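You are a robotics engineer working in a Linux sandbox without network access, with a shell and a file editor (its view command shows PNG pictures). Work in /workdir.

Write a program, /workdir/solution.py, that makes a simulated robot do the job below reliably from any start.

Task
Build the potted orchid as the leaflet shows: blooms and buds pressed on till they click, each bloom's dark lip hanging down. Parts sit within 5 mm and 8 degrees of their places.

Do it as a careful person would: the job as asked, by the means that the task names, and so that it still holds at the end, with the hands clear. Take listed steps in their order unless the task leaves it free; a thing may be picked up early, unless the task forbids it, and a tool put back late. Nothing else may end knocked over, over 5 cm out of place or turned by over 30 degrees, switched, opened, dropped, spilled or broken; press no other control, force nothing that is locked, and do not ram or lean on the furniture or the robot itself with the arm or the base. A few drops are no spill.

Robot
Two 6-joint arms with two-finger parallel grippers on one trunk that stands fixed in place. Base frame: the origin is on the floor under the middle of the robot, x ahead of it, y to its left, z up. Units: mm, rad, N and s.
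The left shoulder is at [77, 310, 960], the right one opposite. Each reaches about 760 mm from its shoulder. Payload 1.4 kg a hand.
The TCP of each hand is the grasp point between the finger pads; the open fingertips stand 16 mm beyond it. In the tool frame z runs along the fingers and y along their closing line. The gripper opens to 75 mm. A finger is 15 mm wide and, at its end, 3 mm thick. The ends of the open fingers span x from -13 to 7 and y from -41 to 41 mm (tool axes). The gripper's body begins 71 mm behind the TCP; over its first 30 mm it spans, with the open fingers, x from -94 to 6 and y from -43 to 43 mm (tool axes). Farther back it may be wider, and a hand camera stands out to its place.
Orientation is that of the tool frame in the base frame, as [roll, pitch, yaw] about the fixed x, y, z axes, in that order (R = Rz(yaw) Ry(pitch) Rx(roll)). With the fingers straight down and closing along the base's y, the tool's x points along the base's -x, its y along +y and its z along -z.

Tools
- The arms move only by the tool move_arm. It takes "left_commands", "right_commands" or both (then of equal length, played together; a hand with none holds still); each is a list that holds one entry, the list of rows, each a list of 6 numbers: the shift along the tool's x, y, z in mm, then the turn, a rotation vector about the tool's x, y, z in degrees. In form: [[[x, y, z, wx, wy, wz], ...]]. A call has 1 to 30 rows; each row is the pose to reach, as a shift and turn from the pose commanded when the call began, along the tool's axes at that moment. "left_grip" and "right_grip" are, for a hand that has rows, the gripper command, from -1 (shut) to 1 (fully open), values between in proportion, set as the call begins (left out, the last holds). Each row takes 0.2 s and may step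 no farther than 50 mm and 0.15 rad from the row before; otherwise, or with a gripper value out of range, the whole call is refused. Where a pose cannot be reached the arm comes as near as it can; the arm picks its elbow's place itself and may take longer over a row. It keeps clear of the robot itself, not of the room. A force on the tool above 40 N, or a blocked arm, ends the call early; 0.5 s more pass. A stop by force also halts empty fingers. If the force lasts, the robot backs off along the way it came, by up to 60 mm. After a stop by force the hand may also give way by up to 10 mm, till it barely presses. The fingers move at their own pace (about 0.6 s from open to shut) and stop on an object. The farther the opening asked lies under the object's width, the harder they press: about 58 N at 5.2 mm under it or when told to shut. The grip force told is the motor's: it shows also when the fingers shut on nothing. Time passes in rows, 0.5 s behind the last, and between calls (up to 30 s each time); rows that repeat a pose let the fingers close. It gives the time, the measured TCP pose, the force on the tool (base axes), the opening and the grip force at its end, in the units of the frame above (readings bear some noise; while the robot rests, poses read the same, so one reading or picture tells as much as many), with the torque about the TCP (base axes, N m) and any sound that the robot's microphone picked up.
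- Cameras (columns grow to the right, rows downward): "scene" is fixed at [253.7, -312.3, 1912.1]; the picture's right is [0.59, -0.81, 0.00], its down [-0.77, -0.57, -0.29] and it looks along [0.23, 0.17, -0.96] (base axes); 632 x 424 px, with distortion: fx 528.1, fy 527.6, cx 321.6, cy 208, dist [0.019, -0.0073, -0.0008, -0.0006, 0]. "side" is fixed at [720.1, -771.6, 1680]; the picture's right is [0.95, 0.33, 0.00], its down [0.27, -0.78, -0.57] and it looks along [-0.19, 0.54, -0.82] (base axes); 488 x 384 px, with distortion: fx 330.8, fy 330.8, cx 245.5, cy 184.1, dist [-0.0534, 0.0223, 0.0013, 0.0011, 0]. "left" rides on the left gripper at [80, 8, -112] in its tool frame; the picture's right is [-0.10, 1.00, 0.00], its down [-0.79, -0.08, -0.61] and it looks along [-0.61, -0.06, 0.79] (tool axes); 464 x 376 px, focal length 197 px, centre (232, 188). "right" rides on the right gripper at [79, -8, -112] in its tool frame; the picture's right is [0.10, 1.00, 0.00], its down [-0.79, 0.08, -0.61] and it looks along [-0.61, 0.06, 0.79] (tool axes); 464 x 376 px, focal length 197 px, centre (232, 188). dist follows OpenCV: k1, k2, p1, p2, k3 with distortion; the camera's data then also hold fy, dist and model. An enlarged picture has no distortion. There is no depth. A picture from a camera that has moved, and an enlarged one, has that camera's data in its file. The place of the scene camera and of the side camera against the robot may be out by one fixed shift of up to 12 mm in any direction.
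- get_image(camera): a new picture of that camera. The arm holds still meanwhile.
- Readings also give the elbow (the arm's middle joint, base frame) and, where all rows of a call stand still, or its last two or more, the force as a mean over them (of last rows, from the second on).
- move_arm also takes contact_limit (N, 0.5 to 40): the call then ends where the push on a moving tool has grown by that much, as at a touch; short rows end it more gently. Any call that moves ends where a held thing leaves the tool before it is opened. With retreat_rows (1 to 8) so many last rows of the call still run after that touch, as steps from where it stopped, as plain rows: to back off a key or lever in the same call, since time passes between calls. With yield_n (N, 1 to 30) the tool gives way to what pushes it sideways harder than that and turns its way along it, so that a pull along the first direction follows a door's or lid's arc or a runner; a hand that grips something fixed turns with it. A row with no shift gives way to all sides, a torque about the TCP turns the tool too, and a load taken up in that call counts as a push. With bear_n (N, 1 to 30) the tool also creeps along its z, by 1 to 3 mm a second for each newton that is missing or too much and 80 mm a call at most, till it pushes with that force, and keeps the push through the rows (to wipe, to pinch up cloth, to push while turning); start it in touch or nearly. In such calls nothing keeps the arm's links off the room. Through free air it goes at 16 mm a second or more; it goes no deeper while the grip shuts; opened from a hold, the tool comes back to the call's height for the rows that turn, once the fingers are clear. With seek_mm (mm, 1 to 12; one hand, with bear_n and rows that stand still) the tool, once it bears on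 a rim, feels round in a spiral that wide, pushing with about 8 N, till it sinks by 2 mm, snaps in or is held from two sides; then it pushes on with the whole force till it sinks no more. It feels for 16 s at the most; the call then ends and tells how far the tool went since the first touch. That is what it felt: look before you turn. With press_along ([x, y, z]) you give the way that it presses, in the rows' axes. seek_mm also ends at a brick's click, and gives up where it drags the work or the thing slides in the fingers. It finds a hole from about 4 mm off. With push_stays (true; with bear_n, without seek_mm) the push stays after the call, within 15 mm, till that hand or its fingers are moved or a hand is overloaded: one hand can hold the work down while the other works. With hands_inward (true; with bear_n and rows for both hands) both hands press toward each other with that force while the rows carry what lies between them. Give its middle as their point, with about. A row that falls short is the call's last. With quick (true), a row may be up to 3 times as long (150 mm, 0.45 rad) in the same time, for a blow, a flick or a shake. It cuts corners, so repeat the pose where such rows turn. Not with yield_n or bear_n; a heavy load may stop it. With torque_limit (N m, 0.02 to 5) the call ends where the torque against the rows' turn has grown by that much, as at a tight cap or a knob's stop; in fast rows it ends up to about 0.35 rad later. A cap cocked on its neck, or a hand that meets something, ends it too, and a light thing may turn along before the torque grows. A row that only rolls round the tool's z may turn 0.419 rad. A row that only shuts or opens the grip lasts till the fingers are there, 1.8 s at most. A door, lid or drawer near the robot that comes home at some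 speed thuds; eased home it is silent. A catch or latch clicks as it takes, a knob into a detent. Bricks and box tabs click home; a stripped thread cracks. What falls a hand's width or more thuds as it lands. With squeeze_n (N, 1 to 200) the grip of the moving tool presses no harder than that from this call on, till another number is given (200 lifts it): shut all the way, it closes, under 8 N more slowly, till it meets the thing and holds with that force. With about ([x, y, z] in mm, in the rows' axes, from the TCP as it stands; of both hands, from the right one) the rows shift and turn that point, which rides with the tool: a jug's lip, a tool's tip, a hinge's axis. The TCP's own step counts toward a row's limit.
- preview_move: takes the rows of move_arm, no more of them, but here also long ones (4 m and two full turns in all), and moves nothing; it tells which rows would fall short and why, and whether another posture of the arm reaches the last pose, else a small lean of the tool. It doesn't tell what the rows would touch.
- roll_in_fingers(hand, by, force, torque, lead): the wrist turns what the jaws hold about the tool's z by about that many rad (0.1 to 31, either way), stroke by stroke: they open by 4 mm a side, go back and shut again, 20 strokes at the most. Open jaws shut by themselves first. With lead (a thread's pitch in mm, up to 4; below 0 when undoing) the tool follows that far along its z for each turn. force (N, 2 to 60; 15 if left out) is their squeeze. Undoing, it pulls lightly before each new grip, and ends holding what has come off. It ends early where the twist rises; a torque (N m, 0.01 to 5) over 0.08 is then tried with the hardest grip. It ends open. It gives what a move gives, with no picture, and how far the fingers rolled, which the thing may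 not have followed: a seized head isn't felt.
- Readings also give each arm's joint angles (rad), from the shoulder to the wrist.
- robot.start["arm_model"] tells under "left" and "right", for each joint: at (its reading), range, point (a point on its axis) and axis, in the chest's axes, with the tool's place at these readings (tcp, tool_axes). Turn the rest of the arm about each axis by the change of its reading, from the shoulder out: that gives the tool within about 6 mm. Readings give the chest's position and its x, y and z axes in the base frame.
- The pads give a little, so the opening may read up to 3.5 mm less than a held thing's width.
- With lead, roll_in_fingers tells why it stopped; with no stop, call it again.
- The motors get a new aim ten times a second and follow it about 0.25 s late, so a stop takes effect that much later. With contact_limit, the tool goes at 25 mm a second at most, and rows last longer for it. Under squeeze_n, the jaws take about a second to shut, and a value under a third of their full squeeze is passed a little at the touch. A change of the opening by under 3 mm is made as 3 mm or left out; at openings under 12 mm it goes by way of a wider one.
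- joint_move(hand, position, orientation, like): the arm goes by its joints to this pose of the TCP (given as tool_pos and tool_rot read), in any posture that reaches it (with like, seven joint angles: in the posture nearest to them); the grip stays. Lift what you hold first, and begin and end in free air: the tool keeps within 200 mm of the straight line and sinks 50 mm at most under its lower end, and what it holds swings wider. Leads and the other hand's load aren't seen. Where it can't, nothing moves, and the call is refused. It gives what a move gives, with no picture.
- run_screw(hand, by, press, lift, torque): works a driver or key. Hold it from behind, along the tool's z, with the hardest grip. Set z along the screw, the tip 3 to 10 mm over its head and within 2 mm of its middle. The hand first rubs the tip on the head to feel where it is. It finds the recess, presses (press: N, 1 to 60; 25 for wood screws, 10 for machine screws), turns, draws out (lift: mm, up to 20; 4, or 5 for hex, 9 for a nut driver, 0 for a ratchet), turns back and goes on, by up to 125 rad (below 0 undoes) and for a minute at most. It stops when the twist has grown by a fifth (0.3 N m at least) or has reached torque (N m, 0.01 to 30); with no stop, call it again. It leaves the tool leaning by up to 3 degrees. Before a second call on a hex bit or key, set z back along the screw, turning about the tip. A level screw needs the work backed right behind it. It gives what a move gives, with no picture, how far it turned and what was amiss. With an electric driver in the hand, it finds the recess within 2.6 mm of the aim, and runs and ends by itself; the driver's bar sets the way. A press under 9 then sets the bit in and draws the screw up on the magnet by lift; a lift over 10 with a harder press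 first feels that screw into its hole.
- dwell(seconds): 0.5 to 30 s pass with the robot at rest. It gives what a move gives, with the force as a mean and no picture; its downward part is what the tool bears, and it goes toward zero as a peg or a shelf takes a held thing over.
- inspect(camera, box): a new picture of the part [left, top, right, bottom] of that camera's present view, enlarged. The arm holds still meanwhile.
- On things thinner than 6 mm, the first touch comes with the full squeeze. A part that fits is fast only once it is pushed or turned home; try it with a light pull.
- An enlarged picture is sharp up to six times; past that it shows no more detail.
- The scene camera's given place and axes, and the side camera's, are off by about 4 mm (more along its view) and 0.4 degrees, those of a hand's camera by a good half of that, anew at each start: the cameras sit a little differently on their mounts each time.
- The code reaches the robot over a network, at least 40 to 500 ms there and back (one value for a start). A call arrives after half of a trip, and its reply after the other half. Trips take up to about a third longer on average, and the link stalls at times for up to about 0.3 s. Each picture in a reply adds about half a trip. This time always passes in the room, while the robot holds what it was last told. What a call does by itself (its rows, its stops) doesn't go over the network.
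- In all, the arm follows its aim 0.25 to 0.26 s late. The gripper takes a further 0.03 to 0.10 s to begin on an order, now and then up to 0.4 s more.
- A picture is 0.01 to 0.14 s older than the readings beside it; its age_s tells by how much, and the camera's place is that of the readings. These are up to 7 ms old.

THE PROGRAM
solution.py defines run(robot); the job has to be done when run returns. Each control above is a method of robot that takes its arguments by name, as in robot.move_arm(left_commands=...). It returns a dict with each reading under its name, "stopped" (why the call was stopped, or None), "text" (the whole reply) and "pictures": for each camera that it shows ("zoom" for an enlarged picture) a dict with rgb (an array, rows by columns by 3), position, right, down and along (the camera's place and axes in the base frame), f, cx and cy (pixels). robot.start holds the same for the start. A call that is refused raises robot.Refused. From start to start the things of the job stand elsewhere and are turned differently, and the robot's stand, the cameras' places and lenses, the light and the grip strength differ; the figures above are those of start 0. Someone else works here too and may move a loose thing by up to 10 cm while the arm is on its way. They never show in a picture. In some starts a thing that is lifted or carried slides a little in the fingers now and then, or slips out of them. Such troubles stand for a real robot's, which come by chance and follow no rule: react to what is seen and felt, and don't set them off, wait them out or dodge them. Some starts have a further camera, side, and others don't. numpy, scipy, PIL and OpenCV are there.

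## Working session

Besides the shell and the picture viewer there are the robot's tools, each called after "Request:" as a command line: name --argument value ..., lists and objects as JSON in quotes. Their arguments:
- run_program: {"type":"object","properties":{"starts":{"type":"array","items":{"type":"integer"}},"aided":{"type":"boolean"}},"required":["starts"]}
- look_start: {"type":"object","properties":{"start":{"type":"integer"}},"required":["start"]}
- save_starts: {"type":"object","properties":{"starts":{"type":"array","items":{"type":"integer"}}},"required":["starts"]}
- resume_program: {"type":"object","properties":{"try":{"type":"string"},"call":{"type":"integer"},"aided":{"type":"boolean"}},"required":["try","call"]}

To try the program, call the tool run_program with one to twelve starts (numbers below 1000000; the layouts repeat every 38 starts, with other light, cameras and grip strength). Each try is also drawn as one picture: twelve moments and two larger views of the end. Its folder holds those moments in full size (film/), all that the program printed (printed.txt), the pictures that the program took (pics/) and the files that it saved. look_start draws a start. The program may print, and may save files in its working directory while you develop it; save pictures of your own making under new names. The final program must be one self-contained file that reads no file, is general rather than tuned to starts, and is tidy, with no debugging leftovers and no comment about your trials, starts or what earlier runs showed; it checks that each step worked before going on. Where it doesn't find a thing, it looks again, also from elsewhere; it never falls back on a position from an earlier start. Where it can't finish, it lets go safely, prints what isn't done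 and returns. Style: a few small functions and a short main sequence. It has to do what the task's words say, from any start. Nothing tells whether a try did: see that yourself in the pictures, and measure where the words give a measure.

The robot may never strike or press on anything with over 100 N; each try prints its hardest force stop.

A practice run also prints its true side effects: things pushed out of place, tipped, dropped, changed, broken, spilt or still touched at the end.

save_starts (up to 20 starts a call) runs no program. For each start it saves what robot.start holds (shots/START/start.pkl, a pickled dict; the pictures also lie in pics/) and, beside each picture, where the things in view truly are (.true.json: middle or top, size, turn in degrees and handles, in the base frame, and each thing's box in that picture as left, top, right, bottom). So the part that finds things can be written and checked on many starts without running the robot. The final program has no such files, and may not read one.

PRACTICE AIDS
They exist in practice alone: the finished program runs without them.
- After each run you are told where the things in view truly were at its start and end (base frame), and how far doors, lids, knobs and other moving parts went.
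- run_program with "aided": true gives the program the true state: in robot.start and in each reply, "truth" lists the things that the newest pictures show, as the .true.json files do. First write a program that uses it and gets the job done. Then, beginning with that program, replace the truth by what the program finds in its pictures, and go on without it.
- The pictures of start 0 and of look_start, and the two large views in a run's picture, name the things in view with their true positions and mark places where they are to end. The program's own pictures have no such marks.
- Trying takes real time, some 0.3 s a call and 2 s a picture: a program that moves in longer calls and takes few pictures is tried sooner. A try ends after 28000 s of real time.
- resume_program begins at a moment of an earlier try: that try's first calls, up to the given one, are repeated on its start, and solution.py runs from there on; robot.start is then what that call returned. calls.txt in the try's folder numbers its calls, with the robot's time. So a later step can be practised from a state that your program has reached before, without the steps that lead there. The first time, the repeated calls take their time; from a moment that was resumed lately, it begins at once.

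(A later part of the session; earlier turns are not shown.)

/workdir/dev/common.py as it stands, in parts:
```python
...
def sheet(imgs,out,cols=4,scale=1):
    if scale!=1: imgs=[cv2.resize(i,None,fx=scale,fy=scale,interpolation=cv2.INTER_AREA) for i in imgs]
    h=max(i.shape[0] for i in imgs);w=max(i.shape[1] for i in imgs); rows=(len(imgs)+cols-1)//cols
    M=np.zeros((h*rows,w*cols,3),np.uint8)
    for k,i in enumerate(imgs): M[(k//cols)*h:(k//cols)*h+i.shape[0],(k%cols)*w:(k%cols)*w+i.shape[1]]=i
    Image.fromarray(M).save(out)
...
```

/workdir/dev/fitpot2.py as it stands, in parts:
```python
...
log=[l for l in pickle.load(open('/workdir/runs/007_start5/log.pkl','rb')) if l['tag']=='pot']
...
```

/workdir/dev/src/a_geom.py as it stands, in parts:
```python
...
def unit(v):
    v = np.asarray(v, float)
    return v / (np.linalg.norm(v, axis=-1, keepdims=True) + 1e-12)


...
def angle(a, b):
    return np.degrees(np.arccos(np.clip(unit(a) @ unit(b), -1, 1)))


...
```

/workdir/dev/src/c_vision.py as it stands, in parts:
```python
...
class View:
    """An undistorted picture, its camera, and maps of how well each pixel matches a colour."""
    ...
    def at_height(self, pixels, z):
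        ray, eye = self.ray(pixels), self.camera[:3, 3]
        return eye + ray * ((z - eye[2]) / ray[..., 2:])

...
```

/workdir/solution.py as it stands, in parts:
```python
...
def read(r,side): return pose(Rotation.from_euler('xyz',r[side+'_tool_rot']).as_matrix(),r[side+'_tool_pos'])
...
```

Request:
run_program --starts '[0,1,2,3,4,6,7,8,9,10]'

```text
start 0: the program ran to its end; ended at 13 s after 14 calls; force stops 0; side effects: none; picture: runs/013_start0/film.png
truly, at the start (base frame, mm): orchid pot middle [639.0, -36.0, 779.0], turned -156.0 degrees; long orchid leaf middle [475.0, -84.0, 770.0], turned 0.0 degrees; long orchid leaf middle [475.0, 52.0, 770.0], turned 0.0 degrees; short orchid leaf middle [491.0, -18.0, 762.0], turned -173.0 degrees; short orchid leaf middle [455.0, -152.0, 770.0], turned 0.0 degrees; tall flower spike middle [623.0, 249.0, 759.0], turned -41.0 degrees; short flower spike middle [757.0, -422.0, 759.0], turned 12.0 degrees; orchid bloom middle [442.0, 136.0, 757.0], turned -145.0 degrees; orchid bloom middle [524.0, 120.0, 757.0], turned -53.0 degrees; orchid bloom middle [448.0, 467.0, 749.0], turned 9.0 degrees; orchid bloom middle [522.0, 194.0, 757.0], turned -38.0 degrees; orchid bloom middle [375.0, 265.0, 749.0], turned -17.0 degrees; orchid bloom middle [520.0, 268.0, 757.0], turned -133.0 degrees; orchid bud middle [386.0, 159.0, 747.0], turned 132.0 degrees; orchid bloom middle [665.0, -155.0, 749.0], turned 49.0 degrees; orchid bloom middle [437.0, -374.0, 757.0], turned -2.0 degrees
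truly, at the end (base frame, mm): orchid pot middle [639.0, -36.0, 779.0], turned -156.0 degrees; long orchid leaf middle [475.0, -84.0, 770.0], turned 0.0 degrees; long orchid leaf middle [475.0, 52.0, 770.0], turned 0.0 degrees; short orchid leaf middle [491.0, -18.0, 762.0], turned -173.0 degrees; short orchid leaf middle [455.0, -152.0, 770.0], turned 0.0 degrees; tall flower spike middle [623.0, 249.0, 759.0], turned -41.0 degrees; short flower spike middle [757.0, -422.0, 759.0], turned 12.0 degrees; orchid bloom middle [442.0, 136.0, 757.0], turned -145.0 degrees; orchid bloom middle [524.0, 120.0, 757.0], turned -53.0 degrees; orchid bloom middle [448.0, 467.0, 749.0], turned 9.0 degrees; orchid bloom middle [522.0, 194.0, 757.0], turned -38.0 degrees; orchid bloom middle [375.0, 265.0, 749.0], turned -17.0 degrees; orchid bloom middle [520.0, 268.0, 757.0], turned -133.0 degrees; orchid bud middle [386.0, 159.0, 747.0], turned 132.0 degrees; orchid bloom middle [665.0, -155.0, 749.0], turned 49.0 degrees; orchid bloom middle [437.0, -374.0, 757.0], turned -2.0 degrees

start 1: the program ran to its end; ended at 12 s after 14 calls; force stops 0; side effects: none; picture: runs/013_start1/film.png
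truly, at the start (base frame, mm): orchid pot middle [626.0, 75.0, 779.0], turned 91.0 degrees; long orchid leaf middle [475.0, -34.0, 770.0], turned 0.0 degrees; long orchid leaf middle [376.0, -39.0, 750.0], turned 95.0 degrees; short orchid leaf middle [516.0, 24.0, 749.0], turned -3.0 degrees; short orchid leaf middle [545.0, -105.0, 749.0], turned -9.0 degrees; tall flower spike middle [716.0, 307.0, 759.0], turned -68.0 degrees; short flower spike middle [630.0, -287.0, 759.0], turned -131.0 degrees; orchid bloom middle [375.0, 190.0, 749.0], turned 4.0 degrees; orchid bloom middle [517.0, 169.0, 757.0], turned -52.0 degrees; orchid bloom middle [439.0, 239.0, 757.0], turned -107.0 degrees; orchid bloom middle [513.0, 243.0, 757.0], turned -37.0 degrees; orchid bloom middle [366.0, 306.0, 749.0], turned -92.0 degrees; orchid bloom middle [494.0, 517.0, 749.0], turned 102.0 degrees; orchid bud middle [462.0, 359.0, 755.0], turned -93.0 degrees; orchid bloom middle [390.0, -185.0, 750.0], turned 136.0 degrees; orchid bloom middle [699.0, -40.0, 749.0], turned 144.0 degrees
truly, at the end (base frame, mm): orchid pot middle [626.0, 75.0, 779.0], turned 91.0 degrees; long orchid leaf middle [475.0, -34.0, 770.0], turned 0.0 degrees; long orchid leaf middle [376.0, -39.0, 750.0], turned 95.0 degrees; short orchid leaf middle [516.0, 24.0, 749.0], turned -3.0 degrees; short orchid leaf middle [545.0, -105.0, 749.0], turned -9.0 degrees; tall flower spike middle [716.0, 307.0, 759.0], turned -68.0 degrees; short flower spike middle [630.0, -287.0, 759.0], turned -131.0 degrees; orchid bloom middle [375.0, 190.0, 749.0], turned 4.0 degrees; orchid bloom middle [517.0, 169.0, 757.0], turned -52.0 degrees; orchid bloom middle [439.0, 239.0, 757.0], turned -107.0 degrees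; orchid bloom middle [513.0, 243.0, 757.0], turned -37.0 degrees; orchid bloom middle [366.0, 306.0, 749.0], turned -92.0 degrees; orchid bloom middle [494.0, 517.0, 749.0], turned 102.0 degrees; orchid bud middle [462.0, 359.0, 755.0], turned -93.0 degrees; orchid bloom middle [390.0, -185.0, 750.0], turned 136.0 degrees; orchid bloom middle [699.0, -40.0, 749.0], turned 144.0 degrees

start 2: the program ran to its end; ended at 8 s after 14 calls; force stops 0; side effects: none; picture: runs/013_start2/film.png
truly, at the start (base frame, mm): orchid pot middle [480.0, -4.0, 779.0], turned 84.0 degrees; long orchid leaf middle [379.0, -69.0, 755.0], turned -109.0 degrees; long orchid leaf middle [378.0, 88.0, 770.0], turned -1.0 degrees; short orchid leaf middle [356.0, 20.0, 770.0], turned -1.0 degrees; short orchid leaf middle [289.0, -121.0, 762.0], turned 4.0 degrees; tall flower spike middle [622.0, 333.0, 759.0], turned -36.0 degrees; short flower spike middle [503.0, -347.0, 759.0], turned -105.0 degrees; orchid bloom middle [291.0, 170.0, 749.0], turned 78.0 degrees; orchid bloom middle [410.0, 182.0, 757.0], turned -57.0 degrees; orchid bloom middle [310.0, 267.0, 750.0], turned -179.0 degrees; orchid bloom middle [549.0, 116.0, 749.0], turned 162.0 degrees; orchid bloom middle [341.0, 332.0, 757.0], turned -82.0 degrees; orchid bloom middle [415.0, 330.0, 757.0], turned -137.0 degrees; orchid bud middle [273.0, 430.0, 747.0], turned -141.0 degrees; orchid bloom middle [341.0, -187.0, 757.0], turned -98.0 degrees; orchid bloom middle [298.0, -341.0, 749.0], turned -100.0 degrees
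truly, at the end (base frame, mm): orchid pot middle [480.0, -4.0, 779.0], turned 84.0 degrees; long orchid leaf middle [379.0, -69.0, 755.0], turned -109.0 degrees; long orchid leaf middle [378.0, 88.0, 770.0], turned -1.0 degrees; short orchid leaf middle [356.0, 20.0, 770.0], turned -1.0 degrees; short orchid leaf middle [289.0, -121.0, 762.0], turned 4.0 degrees; tall flower spike middle [622.0, 333.0, 759.0], turned -36.0 degrees; short flower spike middle [503.0, -347.0, 759.0], turned -105.0 degrees; orchid bloom middle [291.0, 170.0, 749.0], turned 78.0 degrees; orchid bloom middle [410.0, 182.0, 757.0], turned -57.0 degrees; orchid bloom middle [310.0, 267.0, 750.0], turned -179.0 degrees; orchid bloom middle [549.0, 116.0, 749.0], turned 162.0 degrees; orchid bloom middle [341.0, 332.0, 757.0], turned -82.0 degrees; orchid bloom middle [415.0, 330.0, 757.0], turned -137.0 degrees; orchid bud middle [273.0, 430.0, 747.0], turned -141.0 degrees; orchid bloom middle [341.0, -187.0, 757.0], turned -98.0 degrees; orchid bloom middle [298.0, -341.0, 749.0], turned -100.0 degrees

start 3: the program ran to its end; ended at 13 s after 14 calls; force stops 0; side effects: none; picture: runs/013_start3/film.png
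truly, at the start (base frame, mm): orchid pot middle [581.0, -97.0, 779.0], turned -49.0 degrees; long orchid leaf middle [433.0, -87.0, 770.0], turned -4.0 degrees; long orchid leaf middle [320.0, -103.0, 750.0], turned 82.0 degrees; short orchid leaf middle [501.0, 28.0, 749.0], turned 120.0 degrees; short orchid leaf middle [408.0, -153.0, 770.0], turned -4.0 degrees; tall flower spike middle [573.0, 249.0, 759.0], turned -41.0 degrees; short flower spike middle [569.0, -331.0, 759.0], turned -139.0 degrees; orchid bloom middle [399.0, 180.0, 757.0], turned -90.0 degrees; orchid bloom middle [583.0, 34.0, 749.0], turned -9.0 degrees; orchid bloom middle [328.0, 214.0, 749.0], turned 177.0 degrees; orchid bloom middle [679.0, 40.0, 749.0], turned 26.0 degrees; orchid bloom middle [385.0, 377.0, 757.0], turned -146.0 degrees; orchid bloom middle [473.0, 328.0, 757.0], turned -135.0 degrees; orchid bud middle [403.0, 231.0, 755.0], turned 7.0 degrees; orchid bloom middle [511.0, -572.0, 749.0], turned -152.0 degrees; orchid bloom middle [333.0, -483.0, 749.0], turned 83.0 degrees
truly, at the end (base frame, mm): orchid pot middle [581.0, -97.0, 779.0], turned -49.0 degrees; long orchid leaf middle [433.0, -87.0, 770.0], turned -4.0 degrees; long orchid leaf middle [320.0, -103.0, 750.0], turned 82.0 degrees; short orchid leaf middle [501.0, 28.0, 749.0], turned 120.0 degrees; short orchid leaf middle [408.0, -153.0, 770.0], turned -4.0 degrees; tall flower spike middle [573.0, 249.0, 759.0], turned -41.0 degrees; short flower spike middle [569.0, -331.0, 759.0], turned -139.0 degrees; orchid bloom middle [399.0, 180.0, 757.0], turned -90.0 degrees; orchid bloom middle [583.0, 34.0, 749.0], turned -9.0 degrees; orchid bloom middle [328.0, 214.0, 749.0], turned 177.0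 degrees; orchid bloom middle [679.0, 40.0, 749.0], turned 26.0 degrees; orchid bloom middle [385.0, 377.0, 757.0], turned -146.0 degrees; orchid bloom middle [473.0, 328.0, 757.0], turned -135.0 degrees; orchid bud middle [403.0, 231.0, 755.0], turned 7.0 degrees; orchid bloom middle [511.0, -572.0, 749.0], turned -152.0 degrees; orchid bloom middle [333.0, -483.0, 749.0], turned 83.0 degrees

start 4: the program ran to its end; ended at 8 s after 14 calls; force stops 0; side effects: none; picture: runs/013_start4/film.png
truly, at the start (base frame, mm): orchid pot middle [600.0, 109.0, 779.0], turned -43.0 degrees; long orchid leaf middle [644.0, -50.0, 750.0], turned -5.0 degrees; long orchid leaf middle [425.0, 152.0, 770.0], turned 0.0 degrees; short orchid leaf middle [405.0, 84.0, 770.0], turned 0.0 degrees; short orchid leaf middle [324.0, 29.0, 749.0], turned -89.0 degrees; tall flower spike middle [738.0, 417.0, 758.0], turned -100.0 degrees; short flower spike middle [569.0, -222.0, 759.0], turned -123.0 degrees; orchid bloom middle [390.0, 241.0, 757.0], turned -87.0 degrees; orchid bloom middle [464.0, 245.0, 757.0], turned -52.0 degrees; orchid bloom middle [364.0, 580.0, 749.0], turned 6.0 degrees; orchid bloom middle [353.0, 319.0, 749.0], turned 67.0 degrees; orchid bloom middle [325.0, 393.0, 749.0], turned 80.0 degrees; orchid bloom middle [456.0, 393.0, 757.0], turned -132.0 degrees; orchid bud middle [322.0, 217.0, 747.0], turned 130.0 degrees; orchid bloom middle [526.0, -29.0, 749.0], turned -148.0 degrees; orchid bloom middle [462.0, -173.0, 757.0], turned -52.0 degrees
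truly, at the end (base frame, mm): orchid pot middle [600.0, 109.0, 779.0], turned -43.0 degrees; long orchid leaf middle [644.0, -50.0, 750.0], turned -5.0 degrees; long orchid leaf middle [425.0, 152.0, 770.0], turned 0.0 degrees; short orchid leaf middle [405.0, 84.0, 770.0], turned 0.0 degrees; short orchid leaf middle [324.0, 29.0, 749.0], turned -89.0 degrees; tall flower spike middle [738.0, 417.0, 758.0], turned -100.0 degrees; short flower spike middle [569.0, -222.0, 759.0], turned -123.0 degrees; orchid bloom middle [390.0, 241.0, 757.0], turned -87.0 degrees; orchid bloom middle [464.0, 245.0, 757.0], turned -52.0 degrees; orchid bloom middle [364.0, 580.0, 749.0], turned 6.0 degrees; orchid bloom middle [353.0, 319.0, 749.0], turned 67.0 degrees; orchid bloom middle [325.0, 393.0, 749.0], turned 80.0 degrees; orchid bloom middle [456.0, 393.0, 757.0], turned -132.0 degrees; orchid bud middle [322.0, 217.0, 747.0], turned 130.0 degrees; orchid bloom middle [526.0, -29.0, 749.0], turned -148.0 degrees; orchid bloom middle [462.0, -173.0, 757.0], turned -52.0 degrees

start 6: the program ran to its end; ended at 11 s after 14 calls; force stops 0; side effects: none; picture: runs/013_start6/film.png
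truly, at the start (base frame, mm): orchid pot middle [588.0, -50.0, 779.0], turned -90.0 degrees; long orchid leaf middle [362.0, -94.0, 750.0], turned 178.0 degrees; long orchid leaf middle [412.0, 57.0, 770.0], turned 3.0 degrees; short orchid leaf middle [474.0, -27.0, 749.0], turned -37.0 degrees; short orchid leaf middle [609.0, -158.0, 749.0], turned -19.0 degrees; tall flower spike middle [573.0, 249.0, 759.0], turned -41.0 degrees; short flower spike middle [564.0, -380.0, 756.0], turned 91.0 degrees; orchid bloom middle [525.0, 46.0, 749.0], turned 109.0 degrees; orchid bloom middle [467.0, 132.0, 757.0], turned -51.0 degrees; orchid bloom middle [322.0, 197.0, 749.0], turned 178.0 degrees; orchid bloom middle [462.0, 206.0, 757.0], turned -36.0 degrees; orchid bloom middle [384.0, 275.0, 757.0], turned -76.0 degrees; orchid bloom middle [457.0, 280.0, 757.0], turned -131.0 degrees; orchid bud middle [492.0, 429.0, 747.0], turned -142.0 degrees; orchid bloom middle [409.0, -539.0, 749.0], turned -130.0 degrees; orchid bloom middle [327.0, -252.0, 749.0], turned 20.0 degrees
truly, at the end (base frame, mm): orchid pot middle [588.0, -50.0, 779.0], turned -90.0 degrees; long orchid leaf middle [362.0, -94.0, 750.0], turned 178.0 degrees; long orchid leaf middle [412.0, 57.0, 770.0], turned 3.0 degrees; short orchid leaf middle [474.0, -27.0, 749.0], turned -37.0 degrees; short orchid leaf middle [609.0, -158.0, 749.0], turned -19.0 degrees; tall flower spike middle [573.0, 249.0, 759.0], turned -41.0 degrees; short flower spike middle [564.0, -380.0, 756.0], turned 91.0 degrees; orchid bloom middle [525.0, 46.0, 749.0], turned 109.0 degrees; orchid bloom middle [467.0, 132.0, 757.0], turned -51.0 degrees; orchid bloom middle [322.0, 197.0, 749.0], turned 178.0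 degrees; orchid bloom middle [462.0, 206.0, 757.0], turned -36.0 degrees; orchid bloom middle [384.0, 275.0, 757.0], turned -76.0 degrees; orchid bloom middle [457.0, 280.0, 757.0], turned -131.0 degrees; orchid bud middle [492.0, 429.0, 747.0], turned -142.0 degrees; orchid bloom middle [409.0, -539.0, 749.0], turned -130.0 degrees; orchid bloom middle [327.0, -252.0, 749.0], turned 20.0 degrees

start 7: the program ran to its end; ended at 11 s after 14 calls; force stops 0; side effects: none; picture: runs/013_start7/film.png
truly, at the start (base frame, mm): orchid pot middle [573.0, -51.0, 779.0], turned -1.0 degrees; long orchid leaf middle [375.0, -34.0, 770.0], turned 0.0 degrees; long orchid leaf middle [273.0, 46.0, 750.0], turned 93.0 degrees; short orchid leaf middle [530.0, 123.0, 749.0], turned 109.0 degrees; short orchid leaf middle [368.0, 58.0, 762.0], turned 132.0 degrees; tall flower spike middle [597.0, 342.0, 759.0], turned -45.0 degrees; short flower spike middle [451.0, -404.0, 756.0], turned -179.0 degrees; orchid bloom middle [483.0, 8.0, 749.0], turned 92.0 degrees; orchid bloom middle [370.0, 540.0, 749.0], turned -64.0 degrees; orchid bloom middle [315.0, 176.0, 750.0], turned 114.0 degrees; orchid bloom middle [411.0, 266.0, 757.0], turned -39.0 degrees; orchid bloom middle [256.0, 338.0, 749.0], turned -29.0 degrees; orchid bloom middle [410.0, 340.0, 757.0], turned -134.0 degrees; orchid bud middle [326.0, 323.0, 755.0], turned -103.0 degrees; orchid bloom middle [275.0, -184.0, 749.0], turned 175.0 degrees; orchid bloom middle [461.0, -102.0, 749.0], turned -72.0 degrees
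truly, at the end (base frame, mm): orchid pot middle [573.0, -51.0, 779.0], turned -1.0 degrees; long orchid leaf middle [375.0, -34.0, 770.0], turned 0.0 degrees; long orchid leaf middle [273.0, 46.0, 750.0], turned 93.0 degrees; short orchid leaf middle [530.0, 123.0, 749.0], turned 109.0 degrees; short orchid leaf middle [368.0, 58.0, 762.0], turned 132.0 degrees; tall flower spike middle [597.0, 342.0, 759.0], turned -45.0 degrees; short flower spike middle [451.0, -404.0, 756.0], turned -179.0 degrees; orchid bloom middle [483.0, 8.0, 749.0], turned 92.0 degrees; orchid bloom middle [370.0, 540.0, 749.0], turned -64.0 degrees; orchid bloom middle [315.0, 176.0, 750.0], turned 114.0 degrees; orchid bloom middle [411.0, 266.0, 757.0], turned -39.0 degrees; orchid bloom middle [256.0, 338.0, 749.0], turned -29.0 degrees; orchid bloom middle [410.0, 340.0, 757.0], turned -134.0 degrees; orchid bud middle [326.0, 323.0, 755.0], turned -103.0 degrees; orchid bloom middle [275.0, -184.0, 749.0], turned 175.0 degrees; orchid bloom middle [461.0, -102.0, 749.0], turned -72.0 degrees

start 8: the program ran to its end; ended at 7 s after 14 calls; force stops 0; side effects: none; picture: runs/013_start8/film.png
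truly, at the start (base frame, mm): orchid pot middle [603.0, -67.0, 779.0], turned -98.0 degrees; long orchid leaf middle [442.0, -80.0, 770.0], turned 0.0 degrees; long orchid leaf middle [443.0, 56.0, 770.0], turned 0.0 degrees; short orchid leaf middle [423.0, -12.0, 770.0], turned 0.0 degrees; short orchid leaf middle [422.0, -148.0, 770.0], turned 0.0 degrees; tall flower spike middle [655.0, 320.0, 756.0], turned -74.0 degrees; short flower spike middle [583.0, -369.0, 759.0], turned -147.0 degrees; orchid bloom middle [346.0, 175.0, 749.0], turned -82.0 degrees; orchid bloom middle [447.0, 134.0, 757.0], turned -55.0 degrees; orchid bloom middle [359.0, 360.0, 757.0], turned 102.0 degrees; orchid bloom middle [595.0, 93.0, 749.0], turned 46.0 degrees; orchid bloom middle [326.0, 282.0, 749.0], turned 17.0 degrees; orchid bloom middle [447.0, 282.0, 757.0], turned -135.0 degrees; orchid bud middle [372.0, 426.0, 747.0], turned 127.0 degrees; orchid bloom middle [342.0, -498.0, 749.0], turned -156.0 degrees; orchid bloom middle [561.0, -182.0, 749.0], turned -17.0 degrees
truly, at the end (base frame, mm): orchid pot middle [603.0, -67.0, 779.0], turned -98.0 degrees; long orchid leaf middle [442.0, -80.0, 770.0], turned 0.0 degrees; long orchid leaf middle [443.0, 56.0, 770.0], turned 0.0 degrees; short orchid leaf middle [423.0, -12.0, 770.0], turned 0.0 degrees; short orchid leaf middle [422.0, -148.0, 770.0], turned 0.0 degrees; tall flower spike middle [655.0, 320.0, 756.0], turned -74.0 degrees; short flower spike middle [583.0, -369.0, 759.0], turned -147.0 degrees; orchid bloom middle [346.0, 175.0, 749.0], turned -82.0 degrees; orchid bloom middle [447.0, 134.0, 757.0], turned -55.0 degrees; orchid bloom middle [359.0, 360.0, 757.0], turned 102.0 degrees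; orchid bloom middle [595.0, 93.0, 749.0], turned 46.0 degrees; orchid bloom middle [326.0, 282.0, 749.0], turned 17.0 degrees; orchid bloom middle [447.0, 282.0, 757.0], turned -135.0 degrees; orchid bud middle [372.0, 426.0, 747.0], turned 127.0 degrees; orchid bloom middle [342.0, -498.0, 749.0], turned -156.0 degrees; orchid bloom middle [561.0, -182.0, 749.0], turned -17.0 degrees

start 9: the program ran to its end; ended at 7 s after 14 calls; force stops 0; side effects: none; picture: runs/013_start9/film.png
truly, at the start (base frame, mm): orchid pot middle [510.0, -86.0, 779.0], turned 108.0 degrees; long orchid leaf middle [325.0, -84.0, 770.0], turned 0.0 degrees; long orchid leaf middle [325.0, 52.0, 770.0], turned 0.0 degrees; short orchid leaf middle [305.0, -16.0, 770.0], turned 0.0 degrees; short orchid leaf middle [217.0, -118.0, 749.0], turned 87.0 degrees; tall flower spike middle [465.0, 270.0, 759.0], turned -30.0 degrees; short flower spike middle [545.0, -378.0, 759.0], turned -97.0 degrees; orchid bloom middle [249.0, 123.0, 749.0], turned -166.0 degrees; orchid bloom middle [442.0, 22.0, 749.0], turned -21.0 degrees; orchid bloom middle [258.0, 189.0, 757.0], turned 147.0 degrees; orchid bloom middle [309.0, 483.0, 749.0], turned 95.0 degrees; orchid bloom middle [265.0, 261.0, 757.0], turned -76.0 degrees; orchid bloom middle [339.0, 266.0, 757.0], turned -131.0 degrees; orchid bud middle [283.0, 408.0, 747.0], turned 133.0 degrees; orchid bloom middle [398.0, -148.0, 749.0], turned -157.0 degrees; orchid bloom middle [322.0, -222.0, 757.0], turned -146.0 degrees
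truly, at the end (base frame, mm): orchid pot middle [510.0, -86.0, 779.0], turned 108.0 degrees; long orchid leaf middle [325.0, -84.0, 770.0], turned 0.0 degrees; long orchid leaf middle [325.0, 52.0, 770.0], turned 0.0 degrees; short orchid leaf middle [305.0, -16.0, 770.0], turned 0.0 degrees; short orchid leaf middle [217.0, -118.0, 749.0], turned 87.0 degrees; tall flower spike middle [465.0, 270.0, 759.0], turned -30.0 degrees; short flower spike middle [545.0, -378.0, 759.0], turned -97.0 degrees; orchid bloom middle [249.0, 123.0, 749.0], turned -166.0 degrees; orchid bloom middle [442.0, 22.0, 749.0], turned -21.0 degrees; orchid bloom middle [258.0, 189.0, 757.0], turned 147.0 degrees; orchid bloom middle [309.0, 483.0, 749.0], turned 95.0 degrees; orchid bloom middle [265.0, 261.0, 757.0], turned -76.0 degrees; orchid bloom middle [339.0, 266.0, 757.0], turned -131.0 degrees; orchid bud middle [283.0, 408.0, 747.0], turned 133.0 degrees; orchid bloom middle [398.0, -148.0, 749.0], turned -157.0 degrees; orchid bloom middle [322.0, -222.0, 757.0], turned -146.0 degrees

start 10: the program ran to its end; ended at 8 s after 14 calls; force stops 0; side effects: none; picture: runs/013_start10/film.png
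truly, at the start (base frame, mm): orchid pot middle [512.0, 18.0, 779.0], turned -158.0 degrees; long orchid leaf middle [325.0, 16.0, 770.0], turned 0.0 degrees; long orchid leaf middle [325.0, 152.0, 770.0], turned 0.0 degrees; short orchid leaf middle [543.0, 189.0, 749.0], turned -153.0 degrees; short orchid leaf middle [220.0, 3.0, 749.0], turned 86.0 degrees; tall flower spike middle [623.0, 424.0, 759.0], turned -24.0 degrees; short flower spike middle [466.0, -229.0, 759.0], turned -122.0 degrees; orchid bloom middle [228.0, 219.0, 749.0], turned 105.0 degrees; orchid bloom middle [347.0, 234.0, 757.0], turned -55.0 degrees; orchid bloom middle [246.0, 434.0, 749.0], turned -33.0 degrees; orchid bloom middle [347.0, 308.0, 757.0], turned -40.0 degrees; orchid bloom middle [432.0, 231.0, 749.0], turned 87.0 degrees; orchid bloom middle [347.0, 382.0, 757.0], turned -135.0 degrees; orchid bud middle [441.0, 422.0, 747.0], turned -6.0 degrees; orchid bloom middle [221.0, -157.0, 749.0], turned 158.0 degrees; orchid bloom middle [291.0, -215.0, 757.0], turned 9.0 degrees
truly, at the end (base frame, mm): orchid pot middle [512.0, 18.0, 779.0], turned -158.0 degrees; long orchid leaf middle [325.0, 16.0, 770.0], turned 0.0 degrees; long orchid leaf middle [325.0, 152.0, 770.0], turned 0.0 degrees; short orchid leaf middle [543.0, 189.0, 749.0], turned -153.0 degrees; short orchid leaf middle [220.0, 3.0, 749.0], turned 86.0 degrees; tall flower spike middle [623.0, 424.0, 759.0], turned -24.0 degrees; short flower spike middle [466.0, -229.0, 759.0], turned -122.0 degrees; orchid bloom middle [228.0, 219.0, 749.0], turned 105.0 degrees; orchid bloom middle [347.0, 234.0, 757.0], turned -55.0 degrees; orchid bloom middle [246.0, 434.0, 749.0], turned -33.0 degrees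; orchid bloom middle [347.0, 308.0, 757.0], turned -40.0 degrees; orchid bloom middle [432.0, 231.0, 749.0], turned 87.0 degrees; orchid bloom middle [347.0, 382.0, 757.0], turned -135.0 degrees; orchid bud middle [441.0, 422.0, 747.0], turned -6.0 degrees; orchid bloom middle [221.0, -157.0, 749.0], turned 158.0 degrees; orchid bloom middle [291.0, -215.0, 757.0], turned 9.0 degrees
```

```bash
cd /workdir; ls -la --time-style=full-iso runs/013_start*/log.pkl runs/013_start*/solution.py | awk '{print $7,$9}'; python - <<'E'
exec(open('/workdir/dev/common.py').read())
o=pickle.load(open('/workdir/runs/013_start2/log.pkl','rb'))
for t in o['tiles']: print(t['rgb'].shape,t['f'],t['cx'],t['cy'],t['position'],t['along'])
sheet([t['rgb'] for t in o['tiles']],'/workdir/pics/a.png',3)
E
```

```text
21:07:28.824891268 runs/013_start0/log.pkl
21:07:14.672461098 runs/013_start0/solution.py
21:07:30.512891330 runs/013_start1/log.pkl
21:07:15.076942733 runs/013_start1/solution.py
21:07:26.868891196 runs/013_start10/log.pkl
21:07:15.447694071 runs/013_start10/solution.py
21:07:26.660891189 runs/013_start2/log.pkl
21:07:14.878762055 runs/013_start2/solution.py
21:07:40.012891677 runs/013_start3/log.pkl
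21:07:26.585547907 runs/013_start3/solution.py
21:07:36.640891553 runs/013_start4/log.pkl
21:07:25.585624887 runs/013_start4/solution.py
21:07:47.388891946 runs/013_start6/log.pkl
21:07:35.594107630 runs/013_start6/solution.py
21:07:39.788891669 runs/013_start7/log.pkl
21:07:27.832153163 runs/013_start7/solution.py
21:07:45.912891892 runs/013_start8/log.pkl
21:07:36.370520314 runs/013_start8/solution.py
21:07:38.060891605 runs/013_start9/log.pkl
21:07:27.713840930 runs/013_start9/solution.py
(421, 632, 3) 1717.4 958.3 619.9 [  84.6  275.2 2183.5] [ 0.22 -0.17 -0.96]
(421, 632, 3) 1721.5 332.6 621.9 [  84.6  275.2 2183.5] [ 0.22 -0.17 -0.96]
(421, 632, 3) 1718.4 -294.8 620.6 [  84.6  275.2 2183.5] [ 0.22 -0.17 -0.96]
(421, 632, 3) 1704.5 954.0 198.6 [  84.6  275.2 2183.5] [ 0.22 -0.17 -0.96]
(421, 632, 3) 1702.5 332.3 198.6 [  84.6  275.2 2183.5] [ 0.22 -0.17 -0.96]
(421, 632, 3) 1704.5 -290.3 198.6 [  84.6  275.2 2183.5] [ 0.22 -0.17 -0.96]
(421, 632, 3) 1717.4 958.6 -223.7 [  84.6  275.2 2183.5] [ 0.22 -0.17 -0.96]
(421, 632, 3) 1718.4 332.4 -224.6 [  84.6  275.2 2183.5] [ 0.22 -0.17 -0.96]
(421, 632, 3) 1717.4 -294.8 -223.9 [  84.6  275.2 2183.5] [ 0.22 -0.17 -0.96]
```

View /workdir/pics/a.png

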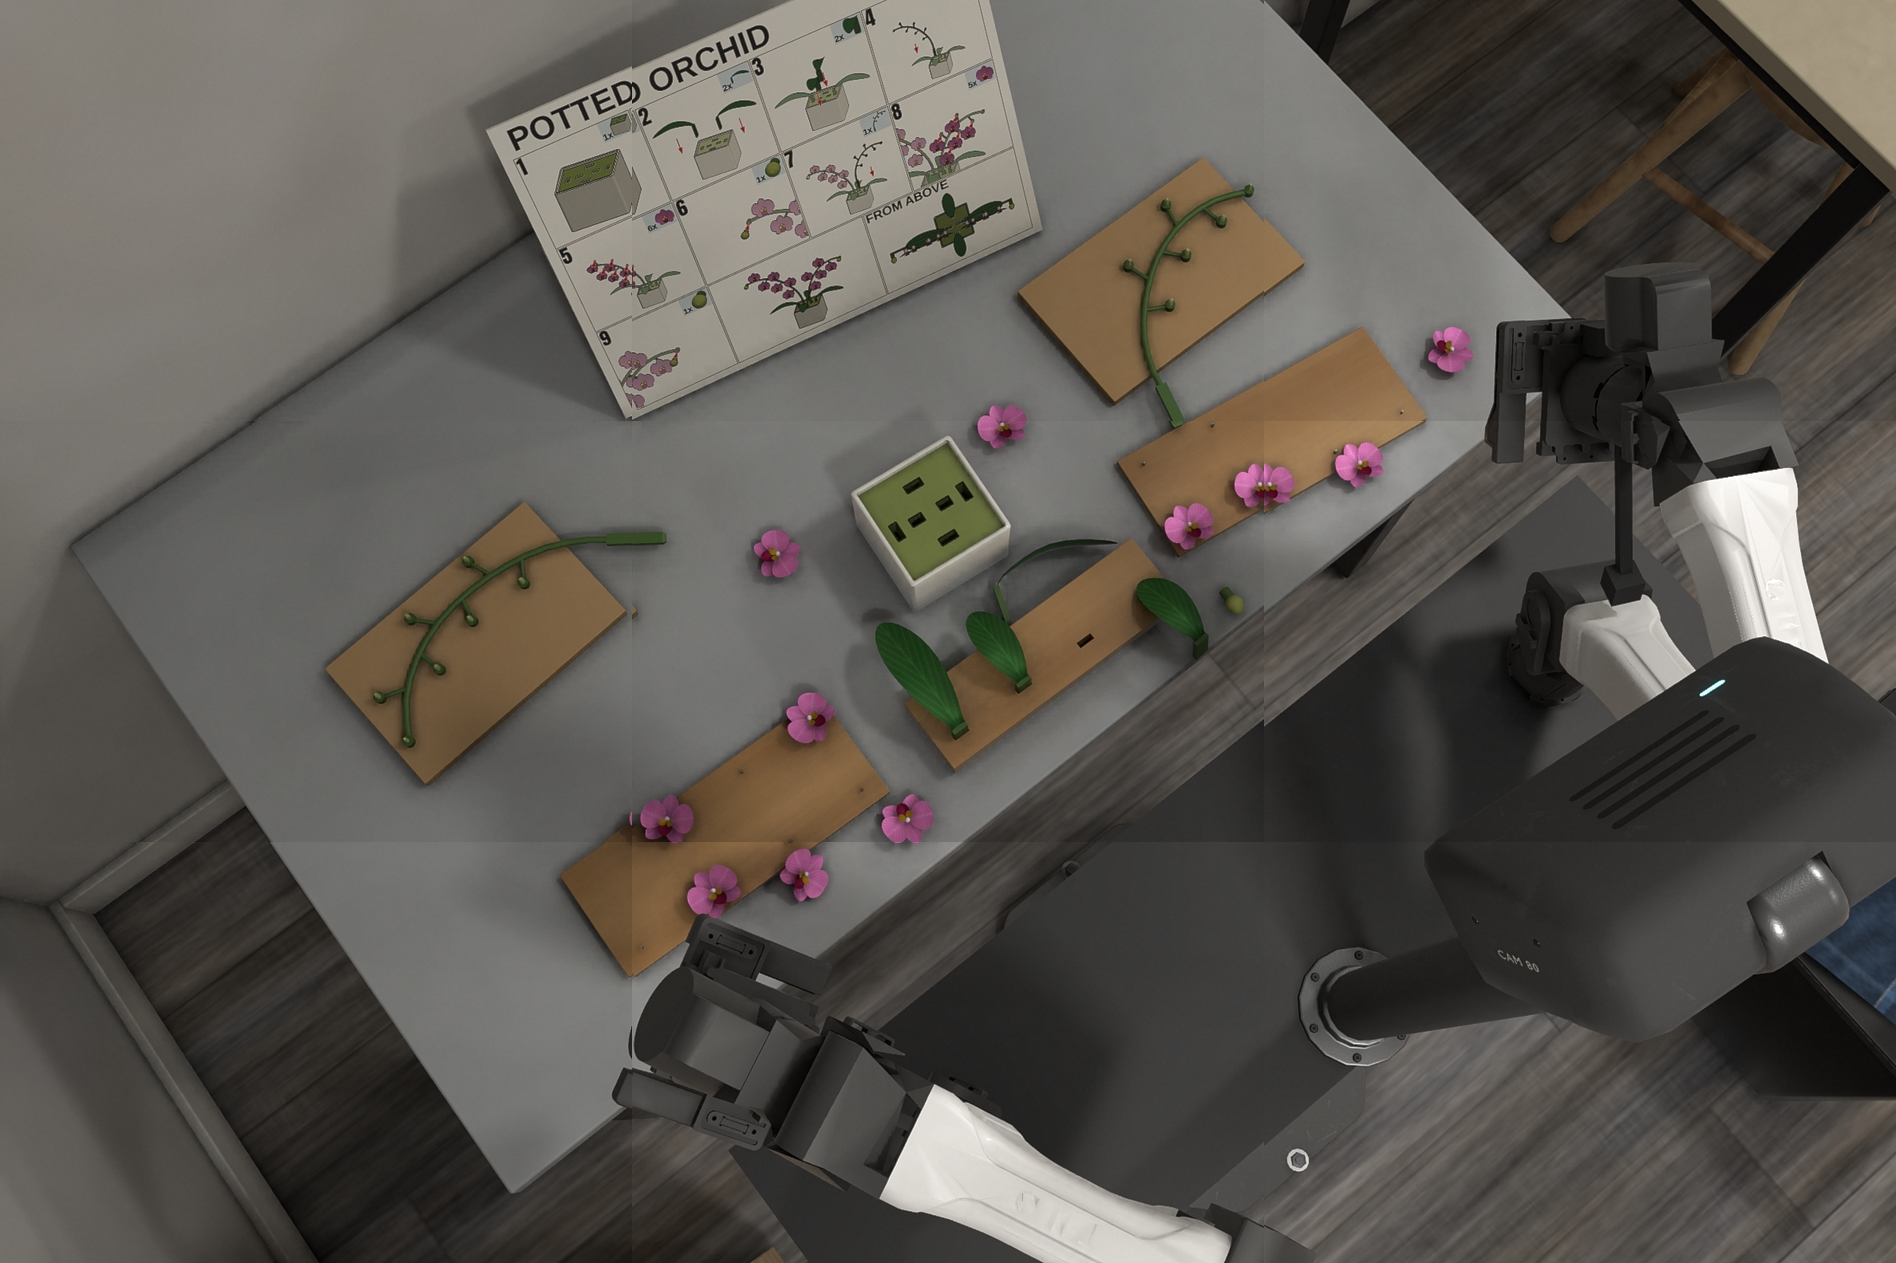

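```bash
cd /workdir
sed -n 1,30p dev/fitpot2.py; python - <<'E'
exec(open('/workdir/dev/common.py').read())
for k in ('tall','short'):
    p=pickle.load(open(f'/workdir/dev/spike_{k}.pkl','rb')); print(p[:21].round(3).tolist(),p[21:].reshape(-1,3).round(2).tolist())
o=pickle.load(open('/workdir/runs/013_start2/log.pkl','rb'))
def P(x,y,z):
    t=o['tiles'][(y//421)*3+x//632]; return View(t,1).at_height(np.array([x%632,y%421]),z)
def rect(c,z):
    q=np.array([P(*p,z) for p in c]); print(q.round().tolist(),np.linalg.norm(q-np.roll(q,1,0),axis=1))
rect([(326,669),(524,502),(627,611),(427,782)],751); rect([(1018,293),(1204,158),(1303,262),(1113,399)],751)
rect([(561,878),(835,700),(888,790),(630,974)],748); rect([(1117,461),(1362,328),(1425,418),(1180,555)],748); rect([(906,705),(1130,538),(1180,600),(954,767)],760)
a,b=P(628,418,740),P(1042,230,740); print(a,b,np.linalg.norm(a-b))
for z in range(900,1100,20):
    c=P(486,128,z); print(z,c,(c-a)@unit(b-a),np.linalg.norm(c-a),angle(c-a,Z))
for z in (840,860,880): print(P(1355,1005,z),P(1578,478,z),P(735,1150,z),P(1545,675,z))
E
```

```text
exec(open('/workdir/dev/common.py').read())
log=[l for l in pickle.load(open('/workdir/runs/007_start5/log.pkl','rb')) if l['tag']=='pot']
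p=np.array([[0,34,8.78,4.28],[0,-34,8.78,4.28],[0,14,4.79,6.76],[0,-14,4.79,6.76],[28,0,4.28,8.78],[-28,0,4.28,8.78]],float)
m=Model([(box([x-a,x+a],[y-b,y+b],[0]),'slot') for x,y,a,b in p])
T0=shift(470,34,815)@turn(Z,-69+90); D=[]
for l,(T,_) in zip(log,pickle.load(open('/workdir/dev/tmp.pkl','rb'))):
    v=View(l['pic'],greywhite(l['pic']['rgb']))
    T=T.copy(); T[:3,3]=v.camera[:3,3]+(T[:3,3]-v.camera[:3,3])*0.965
    T,sh,inf=fit(m,T,[v],leeway(T,100,50),(5,4,3,3,3))
    D.append((l['side'],l['T'],T0@inv(T)@l['T'],l['cmd'],v.camera))
pickle.dump(D,open('/workdir/dev/armerr5.pkl','wb'))
[42.983, 277.253, -2.308, 2.127, -1.851, 0.076, 3.007, 3.191, 5.044, 2.989, 1.169, 3.03, 4.781, -2.79, 4.188, 1.952, 12.425, 1.319, 1.98, 2.172, -0.642] [[-38.56, 114.23, 77.7], [-17.52, 163.92, 107.56], [-71.62, 157.88, 139.82], [-68.49, 211.59, 169.14], [-114.44, 184.11, 199.69], [-138.1, 233.82, 230.92], [-177.3, 207.05, 275.65]]
[42.509, 244.477, 2.244, -2.034, 1.804, -0.04, 3.039, 3.046, 5.035, 2.918, 1.046, 3.118, 4.771, -2.764, 4.15, 1.958, 12.207, 1.424, 1.352, 2.072, -0.332] [[42.12, 109.62, 76.12], [25.03, 160.72, 106.72], [77.72, 148.42, 137.57], [83.5, 201.95, 167.62], [123.19, 165.83, 198.55], [160.46, 183.96, 243.81]]
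[[707.0, 479.0, 751.0], [729.0, 257.0, 751.0], [590.0, 243.0, 751.0], [570.0, 464.0, 751.0]] [138.04 222.53 140.35 221.99]
[[624.0, -209.0, 751.0], [626.0, -433.0, 751.0], [489.0, -432.0, 751.0], [489.0, -211.0, 751.0]] [134.65 224.21 136.85 220.95]
[[435.0, 422.0, 748.0], [420.0, 155.0, 748.0], [329.0, 166.0, 748.0], [335.0, 421.0, 748.0]] [ 99.84 267.37  91.62 255.24]
[[440.0, -178.0, 748.0], [406.0, -432.0, 748.0], [305.0, -418.0, 748.0], [337.0, -165.0, 748.0]] [103.98 256.27 102.18 254.34]
[[376.0, 110.0, 760.0], [374.0, -137.0, 760.0], [303.0, -135.0, 760.0], [308.0, 111.0, 760.0]] [ 67.91 247.51  70.9  246.31]
[743.52 138.97 740.  ] [ 665.04 -270.6   740.  ] 417.0282880016163
900 [961.42  97.09 900.  ] 0.12871717987405484 273.5631618957059 54.20590584101315
920 [947.76  99.86 920.  ] -0.025800590651957833 275.0349444082871 49.12110937400199
940 [934.1  102.64 940.  ] -0.1803183611779492 278.6402684289442 44.12921629922312
960 [920.43 105.41 960.  ] -0.33483613170395526 284.2979760389261 39.30038354331201
980 [906.77 108.19 980.  ] -0.4893539022299502 291.88874698195633 34.6912387839614
1000 [ 893.11  110.96 1000.  ] -0.6438716727559628 301.2664991245366 30.342250432887976
1020 [ 879.45  113.74 1020.  ] -0.7983894432819512 312.27028007801744 26.27765755423182
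1040 [ 865.78  116.52 1040.  ] -0.9529072138079638 324.73483581291924 22.507315055152315
1060 [ 852.12  119.29 1060.  ] -1.1074249843339588 338.498834275799 19.029578913443647
1080 [ 838.46  122.07 1080.  ] -1.2619427548599433 353.41048296124046 15.834453867910927
[-36.64  -4.82 840.  ] [ 172.28 -437.94  840.  ] [166.77 427.94 840.  ] [  64.69 -298.71  840.  ]
[-34.83  -0.65 860.  ] [ 170.97 -427.32  860.  ] [165.55 425.66 860.  ] [  64.99 -290.17  860.  ]
[-33.03   3.52 880.  ] [ 169.67 -416.71  880.  ] [164.32 423.39 880.  ] [  65.28 -281.62  880.  ]
```

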